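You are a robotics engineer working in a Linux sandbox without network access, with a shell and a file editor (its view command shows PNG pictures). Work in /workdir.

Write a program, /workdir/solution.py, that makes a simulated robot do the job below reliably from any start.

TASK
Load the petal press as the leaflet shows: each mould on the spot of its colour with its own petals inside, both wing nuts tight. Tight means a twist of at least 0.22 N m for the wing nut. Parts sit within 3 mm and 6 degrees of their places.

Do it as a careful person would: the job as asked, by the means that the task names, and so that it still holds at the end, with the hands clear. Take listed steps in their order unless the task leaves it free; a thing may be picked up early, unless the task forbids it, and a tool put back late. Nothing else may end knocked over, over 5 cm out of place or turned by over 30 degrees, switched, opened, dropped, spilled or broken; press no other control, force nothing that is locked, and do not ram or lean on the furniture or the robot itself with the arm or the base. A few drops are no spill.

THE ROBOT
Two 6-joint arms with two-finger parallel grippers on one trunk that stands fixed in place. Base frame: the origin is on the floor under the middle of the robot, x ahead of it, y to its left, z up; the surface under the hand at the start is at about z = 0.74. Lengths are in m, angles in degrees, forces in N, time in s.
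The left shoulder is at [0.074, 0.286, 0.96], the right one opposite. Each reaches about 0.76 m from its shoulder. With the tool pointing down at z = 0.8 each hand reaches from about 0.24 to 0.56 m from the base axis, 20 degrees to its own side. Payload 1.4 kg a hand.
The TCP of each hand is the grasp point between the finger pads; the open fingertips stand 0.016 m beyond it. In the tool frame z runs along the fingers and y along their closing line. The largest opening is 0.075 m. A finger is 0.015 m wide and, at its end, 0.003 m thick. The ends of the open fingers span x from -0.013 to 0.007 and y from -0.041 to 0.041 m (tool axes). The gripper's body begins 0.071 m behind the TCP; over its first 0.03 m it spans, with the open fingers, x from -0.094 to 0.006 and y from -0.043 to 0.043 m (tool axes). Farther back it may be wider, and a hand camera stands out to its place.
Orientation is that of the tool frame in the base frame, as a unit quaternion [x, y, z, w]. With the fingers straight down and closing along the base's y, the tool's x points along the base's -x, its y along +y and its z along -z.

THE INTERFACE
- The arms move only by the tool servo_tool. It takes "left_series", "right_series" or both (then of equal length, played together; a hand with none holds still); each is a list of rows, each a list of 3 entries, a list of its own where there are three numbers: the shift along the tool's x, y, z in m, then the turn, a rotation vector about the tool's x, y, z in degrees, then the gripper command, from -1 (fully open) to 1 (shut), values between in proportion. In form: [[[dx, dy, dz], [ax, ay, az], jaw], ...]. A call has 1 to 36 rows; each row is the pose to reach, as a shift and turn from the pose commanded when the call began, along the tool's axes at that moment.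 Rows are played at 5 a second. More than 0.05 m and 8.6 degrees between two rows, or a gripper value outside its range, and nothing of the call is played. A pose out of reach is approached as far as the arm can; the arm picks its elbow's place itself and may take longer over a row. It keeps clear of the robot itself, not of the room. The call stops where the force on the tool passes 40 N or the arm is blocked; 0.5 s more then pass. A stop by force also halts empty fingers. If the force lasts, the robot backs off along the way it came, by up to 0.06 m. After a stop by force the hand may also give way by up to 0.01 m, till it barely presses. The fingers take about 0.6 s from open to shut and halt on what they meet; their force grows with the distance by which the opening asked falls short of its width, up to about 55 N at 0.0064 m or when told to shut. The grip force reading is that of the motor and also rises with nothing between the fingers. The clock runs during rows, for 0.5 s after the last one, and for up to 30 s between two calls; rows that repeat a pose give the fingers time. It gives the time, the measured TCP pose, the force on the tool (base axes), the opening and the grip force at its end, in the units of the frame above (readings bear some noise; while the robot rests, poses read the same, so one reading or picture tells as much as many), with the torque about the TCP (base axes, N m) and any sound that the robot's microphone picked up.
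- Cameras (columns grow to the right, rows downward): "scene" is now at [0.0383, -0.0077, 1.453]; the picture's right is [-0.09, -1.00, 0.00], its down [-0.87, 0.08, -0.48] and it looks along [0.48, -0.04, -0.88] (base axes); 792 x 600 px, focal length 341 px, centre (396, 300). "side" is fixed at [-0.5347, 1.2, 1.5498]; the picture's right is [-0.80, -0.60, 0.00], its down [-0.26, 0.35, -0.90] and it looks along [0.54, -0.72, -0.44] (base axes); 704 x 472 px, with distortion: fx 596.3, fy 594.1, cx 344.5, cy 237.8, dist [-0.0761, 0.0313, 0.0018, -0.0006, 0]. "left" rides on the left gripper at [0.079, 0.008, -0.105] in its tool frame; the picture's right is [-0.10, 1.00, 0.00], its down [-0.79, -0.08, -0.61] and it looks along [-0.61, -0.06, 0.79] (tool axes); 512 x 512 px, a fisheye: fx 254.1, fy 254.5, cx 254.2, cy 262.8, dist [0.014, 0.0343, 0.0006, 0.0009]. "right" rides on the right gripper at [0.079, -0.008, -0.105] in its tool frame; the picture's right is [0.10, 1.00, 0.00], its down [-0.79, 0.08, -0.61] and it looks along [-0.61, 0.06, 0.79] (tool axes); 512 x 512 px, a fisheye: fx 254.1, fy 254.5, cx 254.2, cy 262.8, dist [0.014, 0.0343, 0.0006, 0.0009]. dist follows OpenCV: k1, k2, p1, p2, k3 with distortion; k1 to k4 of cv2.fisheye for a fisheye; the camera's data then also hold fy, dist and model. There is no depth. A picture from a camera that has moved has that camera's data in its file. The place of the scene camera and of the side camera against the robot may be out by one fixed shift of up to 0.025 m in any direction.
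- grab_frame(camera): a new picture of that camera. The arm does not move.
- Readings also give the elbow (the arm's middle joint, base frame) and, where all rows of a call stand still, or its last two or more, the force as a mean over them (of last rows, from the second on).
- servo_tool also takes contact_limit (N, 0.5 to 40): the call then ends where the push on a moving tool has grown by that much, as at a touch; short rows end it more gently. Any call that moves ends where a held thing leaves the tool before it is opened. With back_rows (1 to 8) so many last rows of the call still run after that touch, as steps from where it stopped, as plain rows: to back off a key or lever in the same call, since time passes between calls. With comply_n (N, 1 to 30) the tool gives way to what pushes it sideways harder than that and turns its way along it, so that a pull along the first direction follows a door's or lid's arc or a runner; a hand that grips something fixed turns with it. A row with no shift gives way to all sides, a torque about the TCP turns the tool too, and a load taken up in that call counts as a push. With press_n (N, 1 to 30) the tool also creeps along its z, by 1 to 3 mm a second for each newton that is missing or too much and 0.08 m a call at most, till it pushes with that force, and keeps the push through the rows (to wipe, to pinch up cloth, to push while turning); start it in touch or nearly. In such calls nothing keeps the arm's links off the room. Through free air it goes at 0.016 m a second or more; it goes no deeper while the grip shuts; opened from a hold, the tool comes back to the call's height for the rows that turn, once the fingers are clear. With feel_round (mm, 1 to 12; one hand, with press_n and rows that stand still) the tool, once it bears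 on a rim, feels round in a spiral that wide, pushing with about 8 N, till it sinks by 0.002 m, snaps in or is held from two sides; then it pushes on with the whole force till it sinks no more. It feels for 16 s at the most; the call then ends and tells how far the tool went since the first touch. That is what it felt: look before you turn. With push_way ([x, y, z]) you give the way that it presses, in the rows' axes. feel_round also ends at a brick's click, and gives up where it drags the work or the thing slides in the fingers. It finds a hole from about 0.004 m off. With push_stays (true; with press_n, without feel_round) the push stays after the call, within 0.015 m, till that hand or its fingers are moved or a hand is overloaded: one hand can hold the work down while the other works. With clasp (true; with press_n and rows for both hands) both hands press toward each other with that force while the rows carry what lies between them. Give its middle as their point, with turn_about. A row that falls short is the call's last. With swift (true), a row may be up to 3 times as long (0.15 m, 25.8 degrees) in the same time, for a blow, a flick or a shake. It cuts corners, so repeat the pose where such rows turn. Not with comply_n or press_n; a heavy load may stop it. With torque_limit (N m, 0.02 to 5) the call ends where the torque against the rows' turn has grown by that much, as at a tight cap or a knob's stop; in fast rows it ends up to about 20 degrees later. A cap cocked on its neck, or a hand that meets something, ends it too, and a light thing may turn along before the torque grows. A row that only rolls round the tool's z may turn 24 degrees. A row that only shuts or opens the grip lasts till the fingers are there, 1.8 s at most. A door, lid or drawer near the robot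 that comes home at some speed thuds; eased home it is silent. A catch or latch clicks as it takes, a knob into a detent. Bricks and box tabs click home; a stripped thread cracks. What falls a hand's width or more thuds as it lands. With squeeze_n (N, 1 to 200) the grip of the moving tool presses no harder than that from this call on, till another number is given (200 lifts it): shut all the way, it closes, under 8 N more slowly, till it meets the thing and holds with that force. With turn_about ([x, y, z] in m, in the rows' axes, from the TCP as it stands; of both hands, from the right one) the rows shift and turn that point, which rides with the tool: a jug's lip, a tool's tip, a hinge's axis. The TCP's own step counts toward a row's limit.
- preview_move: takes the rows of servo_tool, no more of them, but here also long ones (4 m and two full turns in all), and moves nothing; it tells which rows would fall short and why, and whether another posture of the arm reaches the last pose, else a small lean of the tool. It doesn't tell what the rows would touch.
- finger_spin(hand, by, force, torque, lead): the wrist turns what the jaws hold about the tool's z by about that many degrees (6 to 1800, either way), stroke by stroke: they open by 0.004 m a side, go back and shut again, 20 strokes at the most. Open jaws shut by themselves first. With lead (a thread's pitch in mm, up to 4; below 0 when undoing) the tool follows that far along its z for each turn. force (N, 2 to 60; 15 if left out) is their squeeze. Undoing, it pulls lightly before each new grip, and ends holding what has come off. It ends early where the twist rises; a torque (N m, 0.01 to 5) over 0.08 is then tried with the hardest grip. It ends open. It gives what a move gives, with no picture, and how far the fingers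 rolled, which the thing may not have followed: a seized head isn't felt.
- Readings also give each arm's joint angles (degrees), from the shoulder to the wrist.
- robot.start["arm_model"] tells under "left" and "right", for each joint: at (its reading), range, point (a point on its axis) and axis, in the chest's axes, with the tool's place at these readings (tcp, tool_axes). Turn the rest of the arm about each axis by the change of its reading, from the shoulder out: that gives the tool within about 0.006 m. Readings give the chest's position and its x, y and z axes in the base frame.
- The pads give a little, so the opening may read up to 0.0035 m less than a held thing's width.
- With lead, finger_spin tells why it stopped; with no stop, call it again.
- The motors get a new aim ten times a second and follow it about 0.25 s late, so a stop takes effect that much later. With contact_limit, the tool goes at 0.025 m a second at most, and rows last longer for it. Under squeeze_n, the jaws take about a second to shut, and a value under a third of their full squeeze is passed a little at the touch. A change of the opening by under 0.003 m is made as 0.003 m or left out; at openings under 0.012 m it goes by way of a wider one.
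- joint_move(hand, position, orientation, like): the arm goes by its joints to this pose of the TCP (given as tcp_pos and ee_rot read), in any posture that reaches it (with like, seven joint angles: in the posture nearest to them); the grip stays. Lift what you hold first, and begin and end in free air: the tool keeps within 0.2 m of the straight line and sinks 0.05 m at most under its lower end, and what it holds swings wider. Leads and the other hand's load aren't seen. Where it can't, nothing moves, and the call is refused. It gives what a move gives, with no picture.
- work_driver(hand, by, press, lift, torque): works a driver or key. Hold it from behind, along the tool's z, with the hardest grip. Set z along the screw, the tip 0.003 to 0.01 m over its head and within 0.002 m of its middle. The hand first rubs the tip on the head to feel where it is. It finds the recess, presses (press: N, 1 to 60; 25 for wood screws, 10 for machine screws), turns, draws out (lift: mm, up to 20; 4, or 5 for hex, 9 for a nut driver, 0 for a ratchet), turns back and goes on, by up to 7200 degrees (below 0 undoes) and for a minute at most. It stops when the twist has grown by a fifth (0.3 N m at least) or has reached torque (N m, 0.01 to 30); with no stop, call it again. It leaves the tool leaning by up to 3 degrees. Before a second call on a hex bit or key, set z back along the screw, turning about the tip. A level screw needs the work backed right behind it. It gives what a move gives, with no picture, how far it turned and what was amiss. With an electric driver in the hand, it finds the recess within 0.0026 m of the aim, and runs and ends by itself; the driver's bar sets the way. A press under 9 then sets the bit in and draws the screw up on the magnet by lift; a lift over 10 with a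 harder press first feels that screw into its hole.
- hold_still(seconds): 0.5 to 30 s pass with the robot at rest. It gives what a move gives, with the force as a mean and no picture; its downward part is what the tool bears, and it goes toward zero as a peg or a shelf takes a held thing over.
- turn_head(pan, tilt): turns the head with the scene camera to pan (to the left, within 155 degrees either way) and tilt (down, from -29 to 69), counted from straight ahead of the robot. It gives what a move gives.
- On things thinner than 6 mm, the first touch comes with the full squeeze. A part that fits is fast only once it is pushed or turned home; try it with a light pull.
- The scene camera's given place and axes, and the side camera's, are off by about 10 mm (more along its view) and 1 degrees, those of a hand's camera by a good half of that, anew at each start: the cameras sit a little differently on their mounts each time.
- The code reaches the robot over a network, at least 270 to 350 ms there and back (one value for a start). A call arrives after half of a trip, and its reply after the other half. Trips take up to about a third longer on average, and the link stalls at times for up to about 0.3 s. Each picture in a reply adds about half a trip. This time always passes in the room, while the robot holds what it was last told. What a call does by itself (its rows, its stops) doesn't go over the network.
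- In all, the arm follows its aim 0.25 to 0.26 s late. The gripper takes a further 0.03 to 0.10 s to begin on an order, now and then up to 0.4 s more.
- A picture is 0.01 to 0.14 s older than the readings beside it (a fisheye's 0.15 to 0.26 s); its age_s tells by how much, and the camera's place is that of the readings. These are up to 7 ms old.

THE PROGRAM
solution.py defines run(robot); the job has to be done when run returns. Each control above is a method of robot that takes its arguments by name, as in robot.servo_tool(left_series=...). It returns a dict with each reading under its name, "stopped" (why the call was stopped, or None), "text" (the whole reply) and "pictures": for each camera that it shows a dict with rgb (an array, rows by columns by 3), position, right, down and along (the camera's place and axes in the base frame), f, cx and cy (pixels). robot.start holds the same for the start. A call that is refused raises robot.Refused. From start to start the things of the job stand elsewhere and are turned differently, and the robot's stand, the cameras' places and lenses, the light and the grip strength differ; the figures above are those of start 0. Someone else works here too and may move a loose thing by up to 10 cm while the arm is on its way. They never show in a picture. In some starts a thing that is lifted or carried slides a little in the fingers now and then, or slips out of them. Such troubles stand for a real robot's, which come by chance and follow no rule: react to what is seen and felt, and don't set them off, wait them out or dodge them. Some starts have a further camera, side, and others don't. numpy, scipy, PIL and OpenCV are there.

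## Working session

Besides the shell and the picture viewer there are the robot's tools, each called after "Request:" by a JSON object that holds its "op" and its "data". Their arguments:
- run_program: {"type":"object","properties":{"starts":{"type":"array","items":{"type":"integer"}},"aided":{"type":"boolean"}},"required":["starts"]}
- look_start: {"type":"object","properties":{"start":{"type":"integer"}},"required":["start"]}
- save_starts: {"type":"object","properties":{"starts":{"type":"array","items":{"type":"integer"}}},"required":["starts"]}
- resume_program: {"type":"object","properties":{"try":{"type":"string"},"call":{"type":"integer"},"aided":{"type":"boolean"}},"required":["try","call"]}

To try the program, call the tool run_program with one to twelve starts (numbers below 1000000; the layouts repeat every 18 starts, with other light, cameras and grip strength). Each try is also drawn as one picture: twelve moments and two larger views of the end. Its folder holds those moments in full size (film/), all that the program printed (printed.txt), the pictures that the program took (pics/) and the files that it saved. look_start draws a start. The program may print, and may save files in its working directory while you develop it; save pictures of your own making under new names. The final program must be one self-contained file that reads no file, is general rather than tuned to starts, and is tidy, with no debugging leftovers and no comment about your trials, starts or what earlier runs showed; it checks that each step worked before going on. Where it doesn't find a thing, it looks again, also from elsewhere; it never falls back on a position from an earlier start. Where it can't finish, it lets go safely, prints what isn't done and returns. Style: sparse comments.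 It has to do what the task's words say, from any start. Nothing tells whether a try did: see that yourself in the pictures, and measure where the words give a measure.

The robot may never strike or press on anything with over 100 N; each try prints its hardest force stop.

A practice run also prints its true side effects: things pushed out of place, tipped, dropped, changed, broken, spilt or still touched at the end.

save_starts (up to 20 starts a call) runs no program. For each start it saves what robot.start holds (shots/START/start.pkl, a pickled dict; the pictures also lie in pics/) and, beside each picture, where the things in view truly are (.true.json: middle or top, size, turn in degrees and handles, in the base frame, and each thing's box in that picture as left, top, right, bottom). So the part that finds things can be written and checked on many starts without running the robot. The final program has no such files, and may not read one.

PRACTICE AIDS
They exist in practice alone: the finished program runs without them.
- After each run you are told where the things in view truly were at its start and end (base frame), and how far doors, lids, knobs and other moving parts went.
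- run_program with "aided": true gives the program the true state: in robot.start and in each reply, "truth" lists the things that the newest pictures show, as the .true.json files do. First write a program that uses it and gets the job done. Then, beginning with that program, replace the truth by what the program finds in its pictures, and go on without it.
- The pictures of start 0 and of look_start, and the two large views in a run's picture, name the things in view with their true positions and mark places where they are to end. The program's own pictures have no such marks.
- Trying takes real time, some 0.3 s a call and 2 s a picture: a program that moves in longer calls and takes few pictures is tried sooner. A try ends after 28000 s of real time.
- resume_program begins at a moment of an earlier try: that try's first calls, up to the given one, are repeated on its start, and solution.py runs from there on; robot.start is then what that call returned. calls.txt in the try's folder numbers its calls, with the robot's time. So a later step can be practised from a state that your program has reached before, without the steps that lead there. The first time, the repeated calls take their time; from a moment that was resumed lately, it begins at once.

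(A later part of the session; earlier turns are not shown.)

View /workdir/a.png

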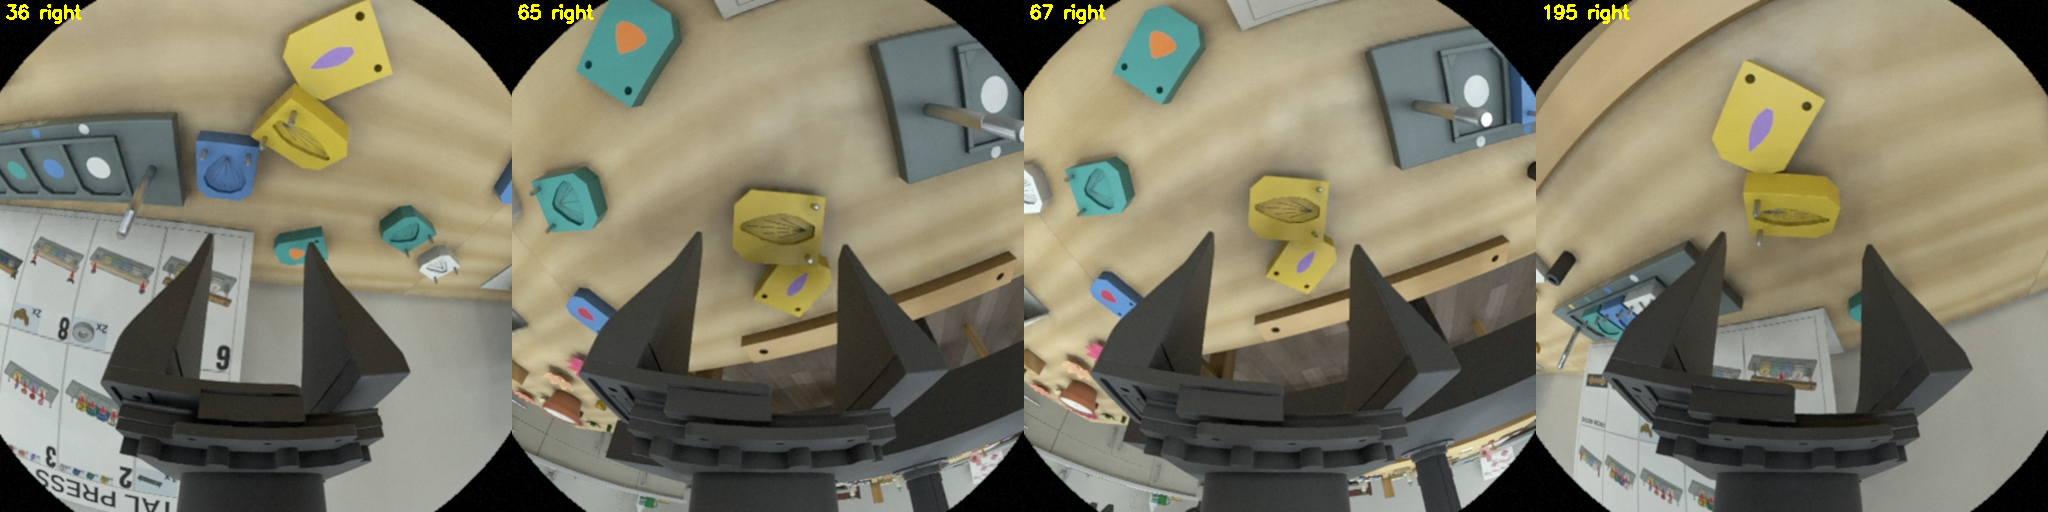

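```bash
cd /workdir && cat src/shape.py src/view.py
```

```text
# ---------------------------------------------------------------- shapes (built in mm, stored in m)

PAINTS = {
    "wood": (195, 162, 110), "beech": (212, 166, 102), "slate": (97, 103, 93), "white": (242, 236, 218),
    "blue": (84, 122, 172), "teal": (82, 146, 124), "yellow": (230, 190, 72), "orange": (230, 126, 62),
    "pink": (243, 152, 162), "purple": (178, 136, 202), "red": (180, 66, 72), "black": (57, 53, 46),
    "hole": (35, 32, 25), "steel": (175, 170, 158), "brass": (145, 100, 28),
}
PAINT = {name: i for i, name in enumerate(PAINTS)}
COLOURS = np.array(list(PAINTS.values()), np.float32)
SHINY = np.isin(np.arange(len(PAINTS)), [PAINT["steel"], PAINT["brass"]])


def circle(r, x=0.0, y=0.0, n=20):
    a = np.arange(n) * 2 * math.pi / n
    r = r * 2 / (1 + math.cos(math.pi / n))
    return np.c_[x + r * np.cos(a), y + r * np.sin(a)]


def rectangle(x0, x1, y0, y1):
    return np.array([(x0, y0), (x1, y0), (x1, y1), (x0, y1)], float)


def mirrored(half):
    half = np.array(half, float)
    return np.r_[half, half[half[:, 0] > 0][::-1] * (-1, 1)]


def at(outline, z):
    return np.c_[outline, np.full(len(outline), float(z))]


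def prism(outline, z0, z1):
    return np.r_[at(outline, z0), at(outline, z1)]


class Shape:
    """Convex solids and printed marks, with samples along every edge that a camera can see."""
    STEP, PLANES = 2.0 * MM, 24

    def __init__(self):
        self.solids, self.rows = [], []

    def line(self, a, b, sides, paints, smooth):
        n = max(1, round(norm(b - a) / self.STEP))
        for t in (np.arange(n) + 0.5) / n:
            self.rows.append(np.r_[a + t * (b - a), unit(b - a), *sides[0], *sides[1], paints, smooth])

    def solid(self, points, paint, seen=True):
        V = np.array(points, float) * MM
        hull = ConvexHull(V)
        E = hull.equations
        faces = E[np.sort(np.unique(E.round(4) + 0.0, axis=0, return_index=True)[1])]
        self.solids.append((faces, V[hull.vertices], PAINT[paint]))
        for i, near in enumerate(hull.neighbors if seen else ()):
            for k, j in enumerate(near):
                fold = E[i, :3] @ E[j, :3]
                if j > i and fold < 0.9995:
                    a, b = V[np.delete(hull.simplices[i], k)]
                    sides = []
                    for f, g in ((E[i], E[j]), (E[j], E[i])):
                        inward = unit(f[:3] * fold - g[:3])
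                        span = ((V[abs(V @ f[:3] + f[3]) < 1e-6] - a) @ inward).max()
                        sides.append((f[:3], inward * span))
                    self.line(a, b, sides, (PAINT[paint],) * 2, fold > 0.85)
        return self

    def mark(self, outline, z, paint, ground, up=1):
        V = at(outline, z) * MM
        for a, b in zip(V, np.roll(V, -1, 0)):
            inward = np.cross(UP, unit(b - a)) * 10 * MM
            self.line(a, b, [(up * UP, inward), (up * UP, -inward)], (PAINT[paint], PAINT[ground]), False)
        return self

    def done(self):
        size = max(self.PLANES, *(len(s[0]) for s in self.solids))
        self.planes = np.array([np.resize(s[0], (size, 4)) for s in self.solids])
        self.paints = np.array([s[2] for s in self.solids])
        self.centres = np.array([(s[1].min(0) + s[1].max(0)) / 2 for s in self.solids])
        self.radii = np.array([norm(s[1] - c).max() for s, c in zip(self.solids, self.centres)])
        self.corners = np.concatenate([s[1] for s in self.solids])
        self.middle = (self.corners.min(0) + self.corners.max(0)) / 2
        self.radius = norm(self.corners - self.middle).max()
        rows = np.array(self.rows).reshape(-1, 21)
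        keep = np.ones(len(rows), bool)
        for n, s in ((rows[:, 6:9], rows[:, 9:12]), (rows[:, 12:15], rows[:, 15:18])):
            keep &= self.gap(rows[:, :3] + 0.1 * MM * (n + unit(s))) > 0
        self.rows = rows[keep]
        self.rank = np.arange(len(self.rows)) * 0.618034 % 1
        return self

    def gap(self, P):
        """A lower bound on the distance of points from the shape, negative inside it."""
        return np.min([(P @ s[0][:, :3].T + s[0][:, 3]).max(-1) for s in self.solids], 0)


def shade(normal):
    return 0.62 + 0.38 * np.clip(normal[:, 2:], -0.3, 1)


def hue(colour):
    c = np.log(np.asarray(colour, np.float32) + 8)
    return c[..., 0] - c[..., 1], c[..., 1] - c[..., 2], c[..., 0] * 0.4 + c[..., 1] * 0.6


def likeness(colour, paint):
    """Whether colours could be these paints in any light, from 0 to 1; shadows are warmer."""
    seen, wanted = hue(colour), hue(COLOURS[paint])
    slack = np.where(SHINY[paint] | (paint == PAINT["hole"]), 9, 0.24 + 0.2 * np.hypot(*wanted[:2])).astype(np.float32)
    off = (np.square(seen[0] - wanted[0] - 0.03) + np.square(seen[1] - wanted[1] - 0.05)) / slack ** 2
    return 1 / (1 + off * off * off)


def sample(image, uv):
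    flat_uv = np.ascontiguousarray(uv, np.float32).reshape(len(uv), -1, 2)
    out = cv2.remap(image, flat_uv, None, cv2.INTER_LINEAR, borderMode=cv2.BORDER_REPLICATE)
    return out.reshape(uv.shape[:-1] + image.shape[2:])


def cast(eye, points, things):
    """First solid on each ray from the eye: its range as a share of the point's, its paint and its normal."""
    d = points - eye
    n = len(d)
    reach, paint, normal = np.full(n, np.inf), np.full(n, PAINT["wood"]), np.tile(UP, (n, 1))
    centres = np.concatenate([apply(T, s.centres) for s, T in things]) - eye
    radii = np.concatenate([s.radii for s, _ in things])
    along = unit(d) @ centres.T
    ray, solid = np.nonzero(((centres ** 2).sum(1) - along ** 2 < radii ** 2) & (along > -radii))
    if not len(ray):
        return reach, paint, normal
    N = np.concatenate([s.planes[..., :3] @ T[:3, :3].T for s, T in things]).astype(np.float32)
    height = np.concatenate([s.planes @ np.r_[apply(inv(T), eye), 1] for s, T in things]).astype(np.float32)
    rate = (N[solid] @ d[ray, :, None].astype(np.float32))[..., 0] + np.float32(1e-12)
    t = -height[solid] / rate
    enter = np.where(rate < 0, t, 0)
    face, first = enter.argmax(1), enter.max(1)
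    hits = np.nonzero((first > 0) & (first < np.where(rate > 0, t, np.inf).min(1)))[0]
    hits = hits[np.argsort(-first[hits])]
    reach[ray[hits]] = first[hits]
    paint[ray[hits]] = np.concatenate([s.paints for s, _ in things])[solid[hits]]
    normal[ray[hits]] = N[solid[hits], face[hits]]
    return reach, paint, normal


class Edges:
    """Visible edge samples: owner, place and direction on the owner, and a filter matched to the colour step."""

    def __init__(self, **fields):
        self.__dict__.update(fields)

    def __len__(self):
        return len(self.owner)

    def __getitem__(self, keep):
        return Edges(**{k: v[keep] for k, v in self.__dict__.items()})


class View:
    DIMMEST = 0.4
    SWELL = 8.0

    def __init__(self, picture):
        self.lens = Lens(picture)
        self.pose = camera_pose(picture)
        self.image = cv2.GaussianBlur(picture["rgb"].astype(np.float32), (0, 0), 0.6)
        self.balance()

    def balance(self):
        """Scales the colours so that the table top has its standard colour."""
        w, h = self.lens.size
        uv = np.stack(np.meshgrid(np.arange(4, w, 6), np.arange(4, h, 6)), -1).reshape(-1, 2)
        c = self.image[uv[:, 1], uv[:, 0]] + 1
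        P = self.on_plane(uv, TABLE)
        rg, gb = np.log(c[:, 0] / c[:, 1]), np.log(c[:, 1] / c[:, 2])
        wood = (c[:, 0] > 80) & (rg > 0.04) & (rg < 0.4) & (gb > 0.18) & (gb < 0.75)
        wood &= (abs(P[:, 0] - 0.45) < 0.25) & (abs(P[:, 1]) < 0.8)
        if wood.sum() > 30:
            self.image *= COLOURS[PAINT["wood"]] / np.median(c[wood], 0)

    def pixels(self, P):
        return self.lens.project(apply(inv(self.pose), P))

    def on_plane(self, uv, z):
        d = self.lens.rays(uv) @ self.pose[:3, :3].T
        return self.pose[:3, 3] + d * (z - self.pose[2, 3]) / np.minimum(d[..., 2:], -1e-3)

    def edges(self, things, others=(), spacing=4.0):
        eye = self.pose[:3, 3]
        parts = []
        for i, (shape, T) in enumerate(things):
            rows = shape.rows
            sight = apply(inv(T), eye) - rows[:, :3]
            scale = self.lens.f[0] / norm(sight)
            sight = unit(sight)
            one, two = (rows[:, 6:9] * sight).sum(1) > 0, (rows[:, 12:15] * sight).sum(1) > 0
            across = np.cross(rows[:, 3:6], sight)
            dense = shape.STEP * scale * norm(across) / spacing
            keep = np.where(rows[:, 20] > 0, one ^ two, one | two) & (shape.rank < dense)
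            rows, one, two = rows[keep], one[keep], two[keep]
            across = unit(across[keep]) * scale[keep, None]
            rows[~one, 6:20] = rows[~one][:, [*range(12, 18), *range(6, 12), 19, 18]]
            width, width2 = (rows[:, 9:12] * across).sum(1), (rows[:, 15:18] * across).sum(1)
            both = one & two
            thin = np.where(both, np.minimum(abs(width), abs(width2)), abs(width)) < 2.5
            thin &= rows[:, 20] == 0
            D = rows[:, 3:6] * np.sign(width)[:, None]
            N1, N2 = rows[:, 6:9] @ T[:3, :3].T, rows[:, 12:15] @ T[:3, :3].T
            part = np.c_[np.full(len(rows), i), rows[:, :3], D, apply(T, rows[:, :3]), N1, N2, rows[:, 18:20],
                         both, thin]
            parts.append(part[~(both & thin)])
        A = np.concatenate(parts)
        A = A[self.lens.shows(self.pixels(A[:, 7:10])) & (A[:, 9] > TABLE - 3 * MM)]
        P, N1, N2, both = A[:, 7:10], A[:, 10:13], A[:, 13:16], A[:, 18] > 0
        reach, behind, normal = cast(eye, P + 0.3 * MM * unit(N1 + N2), [*things, *others])
        inner, outer = A[:, 16].astype(int), np.where(both, A[:, 17], behind).astype(int)
        a, b = COLOURS[inner] * shade(N1), COLOURS[outer] * shade(np.where(both[:, None], N2, normal))
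        spread = 900 * np.eye(3) + 0.04 * (a[:, :, None] * a[:, None] + b[:, :, None] * b[:, None])
        match = np.linalg.solve(spread, (b - a)[..., None])[..., 0]
        match /= np.maximum((match * (b - a)).sum(1), 1e-9)[:, None]
        shiny = SHINY[inner] | SHINY[outer]
        foot = ~both & (N2[:, 2] < -0.7) & ((P[:, 2] < TABLE + 2 * MM) | (reach < 1.02))
        weight = np.where(A[:, 19] > 0, 0.4, 1) * np.where(foot, 0.4, 1) * np.where(inner == outer, 0.6, 1)
        light, dark = a.sum(1) ** 2, b.sum(1) ** 2
        found = Edges(glare=0.25 * (light - dark) / (light + dark) * ~shiny,
                      owner=A[:, 0].astype(int), P=A[:, 1:4], D=A[:, 4:7], match=match.astype(np.float32),
                      shiny=shiny, weight=weight, inner=inner, outer=outer, level=(a + b).sum(1).astype(np.float32))
        return found[(reach > 1) & (shiny | (norm(b - a) > 25))]

    def place(self, edges, poses):
        """World points, pixels, image normals, and the shift along each normal per unit of world shift."""
        T = np.asarray(poses)[edges.owner]
        P = np.einsum("nij,nj->ni", T[:, :3, :3], edges.P) + T[:, :3, 3]
        uv, J = self.lens.slopes(apply(inv(self.pose), P))
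        J = J @ self.pose[:3, :3].T
        t = unit(np.einsum("nij,nj->ni", J, np.einsum("nij,nj->ni", T[:, :3, :3], edges.D)))
        return P, uv, np.c_[t[:, 1], -t[:, 0]], J

    def response(self, edges, uv, normal, span):
        """How much the picture looks like each expected step, every half pixel along its normal."""
        s = np.arange(-span - 2, span + 1.01, 0.5)
        c = sample(self.image, uv[:, None] + s[None, :, None] * normal[:, None])
        own, c = likeness(c[:, :-6], edges.inner[:, None]), c[:, 2:]
        step = c[:, 4:] - c[:, :-4]
        r = 1.5 * (step @ edges.match[:, :, None])[..., 0]
        r[edges.shiny] = norm(step[edges.shiny]) / 70
        return s[4:-2], r / np.clip((c[:, 4:] + c[:, :-4]).sum(-1) / edges.level[:, None], self.DIMMEST, 1), own

    def peaks(self, edges, uv, normal, span, count=4):
        s, r, own = self.response(edges, uv, normal, span)
        a, b, c = r[:, :-4], r[:, 2:-2], r[:, 4:]
        top = (b > r[:, 1:-3]) & (b >= r[:, 3:-1]) & (b > 0.2)
        where = s[2:-2] + np.clip(0.5 * (a - c) / np.minimum(a - 2 * b + c, -1e-6), -0.5, 0.5)
        where -= edges.glare[:, None]
        strength = np.where(top, np.minimum(b, 0.8) / 0.8 * own[:, 2:-2], 0)
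        best = np.argsort(-strength * (1 - 0.3 * abs(where) / span), 1)[:, :count]
        return np.take_along_axis(where, best, 1), np.take_along_axis(strength, best, 1)

    def contrast(self, edges, uv, normal, gap=1.8):
        """How well each sample fits at pixels uv (trials x samples x 2), from 0 to 1."""
        a, b = sample(self.image, uv - gap * normal), sample(self.image, uv + gap * normal)
        r = np.einsum("hnc,nc->hn", b - a, edges.match)
        r[:, edges.shiny] = norm((b - a)[:, edges.shiny]) / 70
        r /= np.clip(np.einsum("hnc->hn", a + b) / edges.level, self.DIMMEST, 1)
        return np.clip(r, 0, 0.8) / 0.8 * (likeness(a, edges.inner) if self.lens.k is not None else 1)

    def sweep(self, edges, poses, about, trials, gap=1.8):
        """Mean fit for each small trial twist of the things about a point."""
        P, uv, normal, J = self.place(edges, poses)
        G = np.concatenate([J, np.cross((P - about)[:, None], J)], 2).astype(np.float32)
        moved = uv.astype(np.float32) + (trials.astype(np.float32) @ G.reshape(-1, 6).T).reshape(len(trials), -1, 2)
        return self.contrast(edges, moved, normal.astype(np.float32), gap) @ edges.weight / edges.weight.sum()

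    def fit(self, edges, model, links, info, x, windows=(3, 2, 1.4, 1, 0.8, 0.7)):
        """Robust edge fit. model(x) gives the camera's and the things' poses, links their twists per unit of x.
        Each outline may swell or shrink a little, as blur and glare make it do."""
        for stage in (windows[:3], windows[3:]):
            self.pose, poses = model(x)
            P, uv, normal, J = self.place(edges, poses)
            where, strength = self.peaks(edges, uv, normal, 2 * stage[0] + 1)
            g = np.einsum("ni,nij->nj", normal, J)
            G = np.c_[g, np.cross(P - self.pose[:3, 3], g)]
            groups = []
            for i in np.unique(edges.owner):
                B = links[i + 1].copy()
                B[:3] += np.cross(B[3:].T, self.pose[:3, 3] - poses[i][:3, 3]).T
                groups.append((edges.owner == i, B - links[0]))
            moved, outline = np.zeros(len(edges)), edges.inner != edges.outer
            for window in stage:
                like = strength * np.exp(-0.5 * ((where - moved[:, None]) / window) ** 2)
                total = like.sum(1) + 1e-9
                target = (like * where).sum(1) / total
                w = edges.weight * total / (total + 0.25) / max(window, 0.8) ** 2
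                H, b = info.copy(), -info @ x
                swell = w * outline / (np.bincount(edges.owner, w * outline)[edges.owner] + self.SWELL)
                for m, B in groups:
                    GW = G[m].T * w[m]
                    GW -= np.outer(GW @ outline[m], swell[m])
                    H += B.T @ (GW @ G[m]) @ B
                    b += B.T @ (GW @ target[m])
                step = np.linalg.solve(H, b)
                for m, B in groups:
                    moved[m] = G[m] @ (B @ step)
                    moved[m] += outline[m] * np.clip(swell[m] @ (target - moved)[m], -0.6, 0.6)
            x = x + step
        self.pose = model(x)[0]
        return x, H, (strength * (abs(where - moved[:, None]) < 1.0)).max(1) > 0.35


def grid(*axes):
    return np.stack(np.meshgrid(*axes, indexing="ij"), -1).reshape(-1, len(axes))


def span(limit, step):
    n = int(math.ceil(limit / step - 0.3))
    return np.arange(-n, n + 1) * step
```

```bash
cd /workdir && cat src/devhead.py src/snap.py src/devtail.py src/x2.py src/x3.py build.sh; for f in runs/01[0-7]*/notes.txt; do awk -v f=$f '/ took /{n++; p=$3} /PRINT.*(left the tool|slipped out)/{print f, $1, "lift", n, p}' $f; done; cat runs/01[0-7]*/notes.txt | grep -c " took "
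```

```text
import os
os.environ['OPENBLAS_NUM_THREADS']='1'

import pickle, time, traceback
np.set_printoptions(precision=1,suppress=True,linewidth=200)
def show(T): return '(%.1f %.1f %.1f y%.1f t%.1f)'%(T[0,3]/MM,T[1,3]/MM,(T[2,3]-TABLE*(T[2,3]>.5))/MM,yaw_of(T)/DEG,tilt_of(T)/DEG)
def snapshot(B):
    N=B.world.nodes
    def enc(v): return ('node',N.index(v)) if isinstance(v,(Body,Arm)) else v
    skip=('world','shape','robot','chain','fingers','screens','at')
    return dict(P=B.world.P,nodes=[{k:enc(v) for k,v in n.__dict__.items() if k not in skip and not(k=='reply' and v.get('pictures'))} for n in N])
def restore(B,S,maps):
    N=B.world.nodes;B.world.P=S['P'].copy();B.__dict__.update(maps)
    for n,d in zip(N,S['nodes']):
        for k,v in d.items(): setattr(n,k,N[v[1]] if isinstance(v,tuple) and v and isinstance(v[0],str) and v[0]=='node' else v.copy() if isinstance(v,np.ndarray) else v)
def readlog(f):
    L=[]
    with open(f,'rb') as h:
        while True:
            try: L.append(pickle.load(h))
            except Exception: return L

cv2.setNumThreads(0)
class Logged:
    def __init__(s,r): s.r=r;s.start=r.start;s.Refused=r.Refused;s.n=0;s.t=0;s.f=open('log.pkl','wb');s.txt=open('notes.txt','w');s.bench=None;s.maps=False;s.put(dict(call='start',reply=dict(r.start)))
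    def put(s,e): pickle.dump(dict(e,n=s.n),s.f);s.f.flush()
    def __getattr__(s,name):
        def call(**k):
            if s.t>CAP: raise SystemError('time cap')
            B=s.bench;st=pickle.dumps(snapshot(B))
            if not s.maps and B.mapped is not None: s.maps=True;s.put(dict(call='maps',maps={a:getattr(B,a) for a in('table','whole_table','from_edge','from_tall','wall','mapped')}))
            try: r=getattr(s.r,name)(**k)
            except s.Refused as e: note('REFUSED',name,e);raise
            s.n+=1;s.t=r.get('t',s.t);e=dict(r)
            e['pictures']={c:dict(p,rgb=cv2.imencode('.png',p['rgb'],[cv2.IMWRITE_PNG_COMPRESSION,1])[1]) for c,p in (r.get('pictures') or {}).items()}
            s.put(dict(call=name,args=k,reply=e,state=st))
            extra=[l for l in r['text'].split('\n') if not l.startswith(('t:','left_','right_','chest','head pan','left joints allow','right joints allow'))]
            if extra and name!='grab_frame': note('TEXT',name,extra)
            return r
        return call
LOG=None;CAP=2400
def note(*a): print('%d t%.0f'%(LOG.n,LOG.t),*[round(float(x),2) if isinstance(x,(float,np.floating)) else np.array(x) if isinstance(x,tuple) else x for x in a],file=LOG.txt,flush=True)
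def record(*a): pass
import builtins
def print(*a,**k):
    if 'file' in k: builtins.print(*a,**k)
    else: note('PRINT',*a)
def run(robot):
    global LOG
    LOG=Logged(robot);t0=time.time();job=Job(LOG);LOG.bench=job.bench
    try: main(job)
    except Exception: note(traceback.format_exc());builtins.print(traceback.format_exc()[-600:])
    builtins.print('real',round(time.time()-t0),'cpu',round(time.process_time()),'calls',LOG.n)
def main(job): job.work()
def main(job):
    global CAP
    CAP=3600;job.PATIENCE=6
    job.work()
    builtins.print(job.undone()[:3],'t',round(LOG.t))
def main(job):
    global CAP
    s=int(os.getcwd().split('start')[-1]);CAP=1100;job.PATIENCE=4;
    job.stages=job.stages[:2];job.tight=set(job.bench.nuts)
    job.work()
    builtins.print(job.undone()[:3],'t',round(LOG.t))
#!/bin/bash
cd /workdir/src
M="kin.py cam.py shape.py view.py parts.py world.py find.py arm.py bench.py plan.py job.py"
cat devhead.py $M snap.py devtail.py "$@" > ../solution.py
python -c "import ast;ast.parse(open('/workdir/solution.py').read())"
runs/012_start1/notes.txt 145 lift 6 took
runs/012_start1/notes.txt 184 lift 7 took
runs/012_start13/notes.txt 314 lift 10 took
runs/012_start2/notes.txt 246 lift 8 took
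runs/013_start16/notes.txt 58 lift 2 took
runs/015_start20/notes.txt 452 lift 14 took
runs/015_start20/notes.txt 551 lift 18 took
runs/015_start31/notes.txt 103 lift 4 took
runs/017_start36/notes.txt 105 lift 4 took
runs/017_start39/notes.txt 34 lift 1 took
runs/017_start39/notes.txt 152 lift 6 took
runs/017_start48/notes.txt 399 lift 14 took
runs/017_start48/notes.txt 414 lift 15 took
718
```

```bash
cd /workdir && for f in runs/01[0-7]*/notes.txt; do awk -v f=$f '/ took /{n++; p=$4} /PRINT.*(left the tool|slipped out)/{print f, $1, "lift", n, p}' $f; done; cat runs/01[0-7]*/notes.txt | awk '/ took /{print $4}' | sed 's/^[a-z]*//; s/[12]$//' | sort | uniq -c; cat src/kin.py | sed -n 1,110p; cat dev.py idx.py an42.py | head -70
```

```text
runs/012_start1/notes.txt 145 lift 6 pink
runs/012_start1/notes.txt 184 lift 7 orange
runs/012_start13/notes.txt 314 lift 10 orange
runs/012_start2/notes.txt 246 lift 8 orange
runs/013_start16/notes.txt 58 lift 2 yellow
runs/015_start20/notes.txt 452 lift 14 yellow
runs/015_start20/notes.txt 551 lift 18 teal
runs/015_start31/notes.txt 103 lift 4 teal
runs/017_start36/notes.txt 105 lift 4 yellow
runs/017_start39/notes.txt 34 lift 1 yellow
runs/017_start39/notes.txt 152 lift 6 teal
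runs/017_start48/notes.txt 399 lift 14 yellow
runs/017_start48/notes.txt 414 lift 15 yellow
    718 
import math
from collections import namedtuple

import cv2
import numpy as np
from scipy.ndimage import maximum_filter1d, minimum_filter1d
from scipy.spatial import ConvexHull
from scipy.spatial.transform import Rotation

MM = 0.001
DEG = math.pi / 180
TABLE = 0.74
UP = np.array([0.0, 0.0, 1.0])
DOWN = np.diag([-1.0, 1.0, -1.0])


# ---------------------------------------------------------------- geometry

def rot(v):
    return cv2.Rodrigues(np.array(v, float).reshape(3))[0]


def rotvec(R):
    return Rotation.from_matrix(R).as_rotvec()


def rot_axis(k, a):
    a = np.asarray(a, float)
    R = np.zeros(a.shape + (3, 3))
    i, j = (k + 1) % 3, (k + 2) % 3
    R[..., k, k] = 1
    R[..., i, i] = R[..., j, j] = np.cos(a)
    R[..., j, i] = np.sin(a)
    R[..., i, j] = -R[..., j, i]
    return R


def pose(R=np.eye(3), p=(0, 0, 0)):
    p = np.asarray(p, float)
    T = np.zeros(np.broadcast_shapes(R.shape[:-2], p.shape[:-1]) + (4, 4))
    T[..., :3, :3], T[..., :3, 3], T[..., 3, 3] = R, p, 1
    return T


def flat(x, y, z, yaw=0.0):
    return pose(rot_axis(2, yaw), (x, y, z))


def inv(T):
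    R = np.swapaxes(T[..., :3, :3], -1, -2)
    return pose(R, -(R @ T[..., :3, 3:])[..., 0])


def apply(T, P):
    return np.asarray(P, float) @ T[:3, :3].T + T[:3, 3]


def apply_each(T, P):
    return P @ np.swapaxes(T[:, :3, :3], 1, 2) + T[:, None, :3, 3]


def shifted(T, d):
    T = T.copy()
    T[..., :3, 3] += d
    return T


def raised(T, height):
    return shifted(T, np.multiply.outer(height, UP))


def turned(T, point, angle):
    return flat(*point, angle) @ flat(*-point) @ T


def yaw_of(T):
    return math.atan2(T[1, 0] - T[0, 1], T[0, 0] + T[1, 1])


def tilt_of(T):
    return math.acos(np.clip(T[2, 2], -1, 1))


def wrap(a, period=2 * math.pi):
    return (a + period / 2) % period - period / 2


def norm(v):
    return np.linalg.norm(v, axis=-1)


def unit(v):
    return v / np.maximum(norm(v), 1e-12)[..., None]


def twist(x):
    return pose(rot(x[3:6]), x[:3])


def untwist(T):
    return np.r_[T[:3, 3], rotvec(T[:3, :3])]


class Chain:
    """Closed-form kinematics; the left arm's readings are mirrored onto the right arm's convention."""
    HUB, UPPER, FORE, CRANK, WRIST = 0.02, 0.264, 0.245, 0.06, 0.074
    HAND = np.array([0.044, 0.0, 0.1663])
    ALIGN = np.array([[0, 0, 1.0], [0, 1, 0], [-1, 0, 0]])
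    LOW = np.radians([-140, -88, 27, -88, -88, -118])
    HIGH = np.radians([140, 118, 175, 88, 88, 118])
import pickle,glob,sys,json,time,os
os.environ['OPENBLAS_NUM_THREADS']='1'
for _f in [f for f in('kin','cam','shape','view','parts','world','find','arm','bench','plan','job') if os.path.exists(f'/workdir/src/{f}.py')]: exec(compile(open(f'/workdir/src/{_f}.py').read(),_f,'exec'))
from mont import mont
np.set_printoptions(precision=2,suppress=True,linewidth=200)
def T_of(r,h): return pose(Rotation.from_quat(r[h+'_ee_rot']).as_matrix(), r[h+'_tcp_pos'])
def draw(v,things,others=(),s=3,crop=None,spacing=3,gamma=0.8):
    e=v.edges(things,others,spacing);P,uv,n,J=v.place(e,[T for _,T in things])
    m=cv2.resize((255*np.clip(v.image[...,::-1]/255,0,1)**gamma).astype('uint8'),None,fx=s,fy=s,interpolation=cv2.INTER_CUBIC)
    if len(e):
      w,st=v.peaks(e,uv,n,3);ok=((abs(w)<1)*st).max(1)>0.3
      for p,o in zip((uv+.5)*s-.5,ok): cv2.circle(m,(int(p[0]*16),int(p[1]*16)),14,(0,255,0) if o else (0,0,255),-1,cv2.LINE_AA,4)
    if crop: m=m[crop[1]*s:crop[3]*s,crop[0]*s:crop[2]*s]
    return m
from scipy.spatial import cKDTree
def dshape(build,p,h=0.02):
    s0=build(p);D=[]
    for k in range(len(p)):
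        q=np.array(p,float);q[k]+=h;s=build(q)
        key=lambda r:np.c_[r[:,:3],0.01*(r[:,6:9]+r[:,12:15])]
        j=cKDTree(key(s.rows)).query(key(s0.rows))[1];d=s.rows[j,:3]-s0.rows[:,:3];t=s.rows[j,3:6]
        d-=t*(d*t).sum(1)[:,None];d[norm(d)>h*MM*80]=0;D.append(d/h)
    return s0,cKDTree(s0.rows[:,:3]),np.stack(D,-1)
def linear(v,e,poses,win=0.8):
    P,uv,n,J=v.place(e,poses);wh,st=v.peaks(e,uv,n,2*win+1.5)
    like=st*np.exp(-.5*(wh/win)**2);tot=like.sum(1)+1e-9
    return P,np.einsum('ni,nij->nj',n,J),(like*wh).sum(1)/tot,e.weight*tot/(tot+.25),uv,n
def note(*a): print(*a)
def show(T): return '(%.1f %.1f %.1f y%.1f t%.1f)'%(T[0,3]/MM,T[1,3]/MM,(T[2,3]-TABLE*(T[2,3]>.5))/MM,yaw_of(T)/DEG,tilt_of(T)/DEG)
def record(*a): pass
"""index the logs so that single calls load fast"""
import pickle,os
class Log:
    def __init__(s,run):
        s.f=open(f'/workdir/runs/{run}/log.pkl','rb');p=f'/workdir/runs/{run}/idx.pkl'
        if not os.path.exists(p):
            I={}
            while True:
                a=s.f.tell()
                try: e=pickle.load(s.f)
                except Exception: break
                I[e['call'] if e['call'] in('maps','start') else e['n']]=(a,e['call'],e.get('args',{}).get('camera'))
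            pickle.dump(I,open(p,'wb'))
        s.I=pickle.load(open(p,'rb'))
    def __getitem__(s,n): s.f.seek(s.I[n][0]);return pickle.load(s.f)
    def __contains__(s,n): return n in s.I
    def frames(s,cam=None): return [n for n,v in s.I.items() if v[1]=='grab_frame' and cam in(None,v[2])]
from lv import *
N=dict(pink='cosmos',red='rose',orange='poppy',purple='lily')
def truth(L,n):
    t=L[n]['reply'].get('truth') or [];t=t['things'] if isinstance(t,dict) else t
    return {x['name']:x for x in t}
if __name__=='__main__':
  L=opening('012_start13')[0]
  for k,v in truth(L,5).items(): print(k,v.get('size'),v.get('foot_top_z'),end='; ')
  print()
  for run,c,ns in(('012_start13','purple',range(228,352)),('012_start12','pink',range(186,336)),('012_start2','orange',range(230,270))):
    L=opening(run)[0];last=None
    for n in ns:
        if L[n]['call']!='grab_frame': continue
        t=truth(L,n).get(N[c]+' petal stack')
        if t:
            s=(t['centre'],t.get('yaw'),t.get('tilt'),t.get('foot_top_z'))
            if s!=last and t['centre'][2]<.779: print(run[9:],n,*s)
            last=s
```

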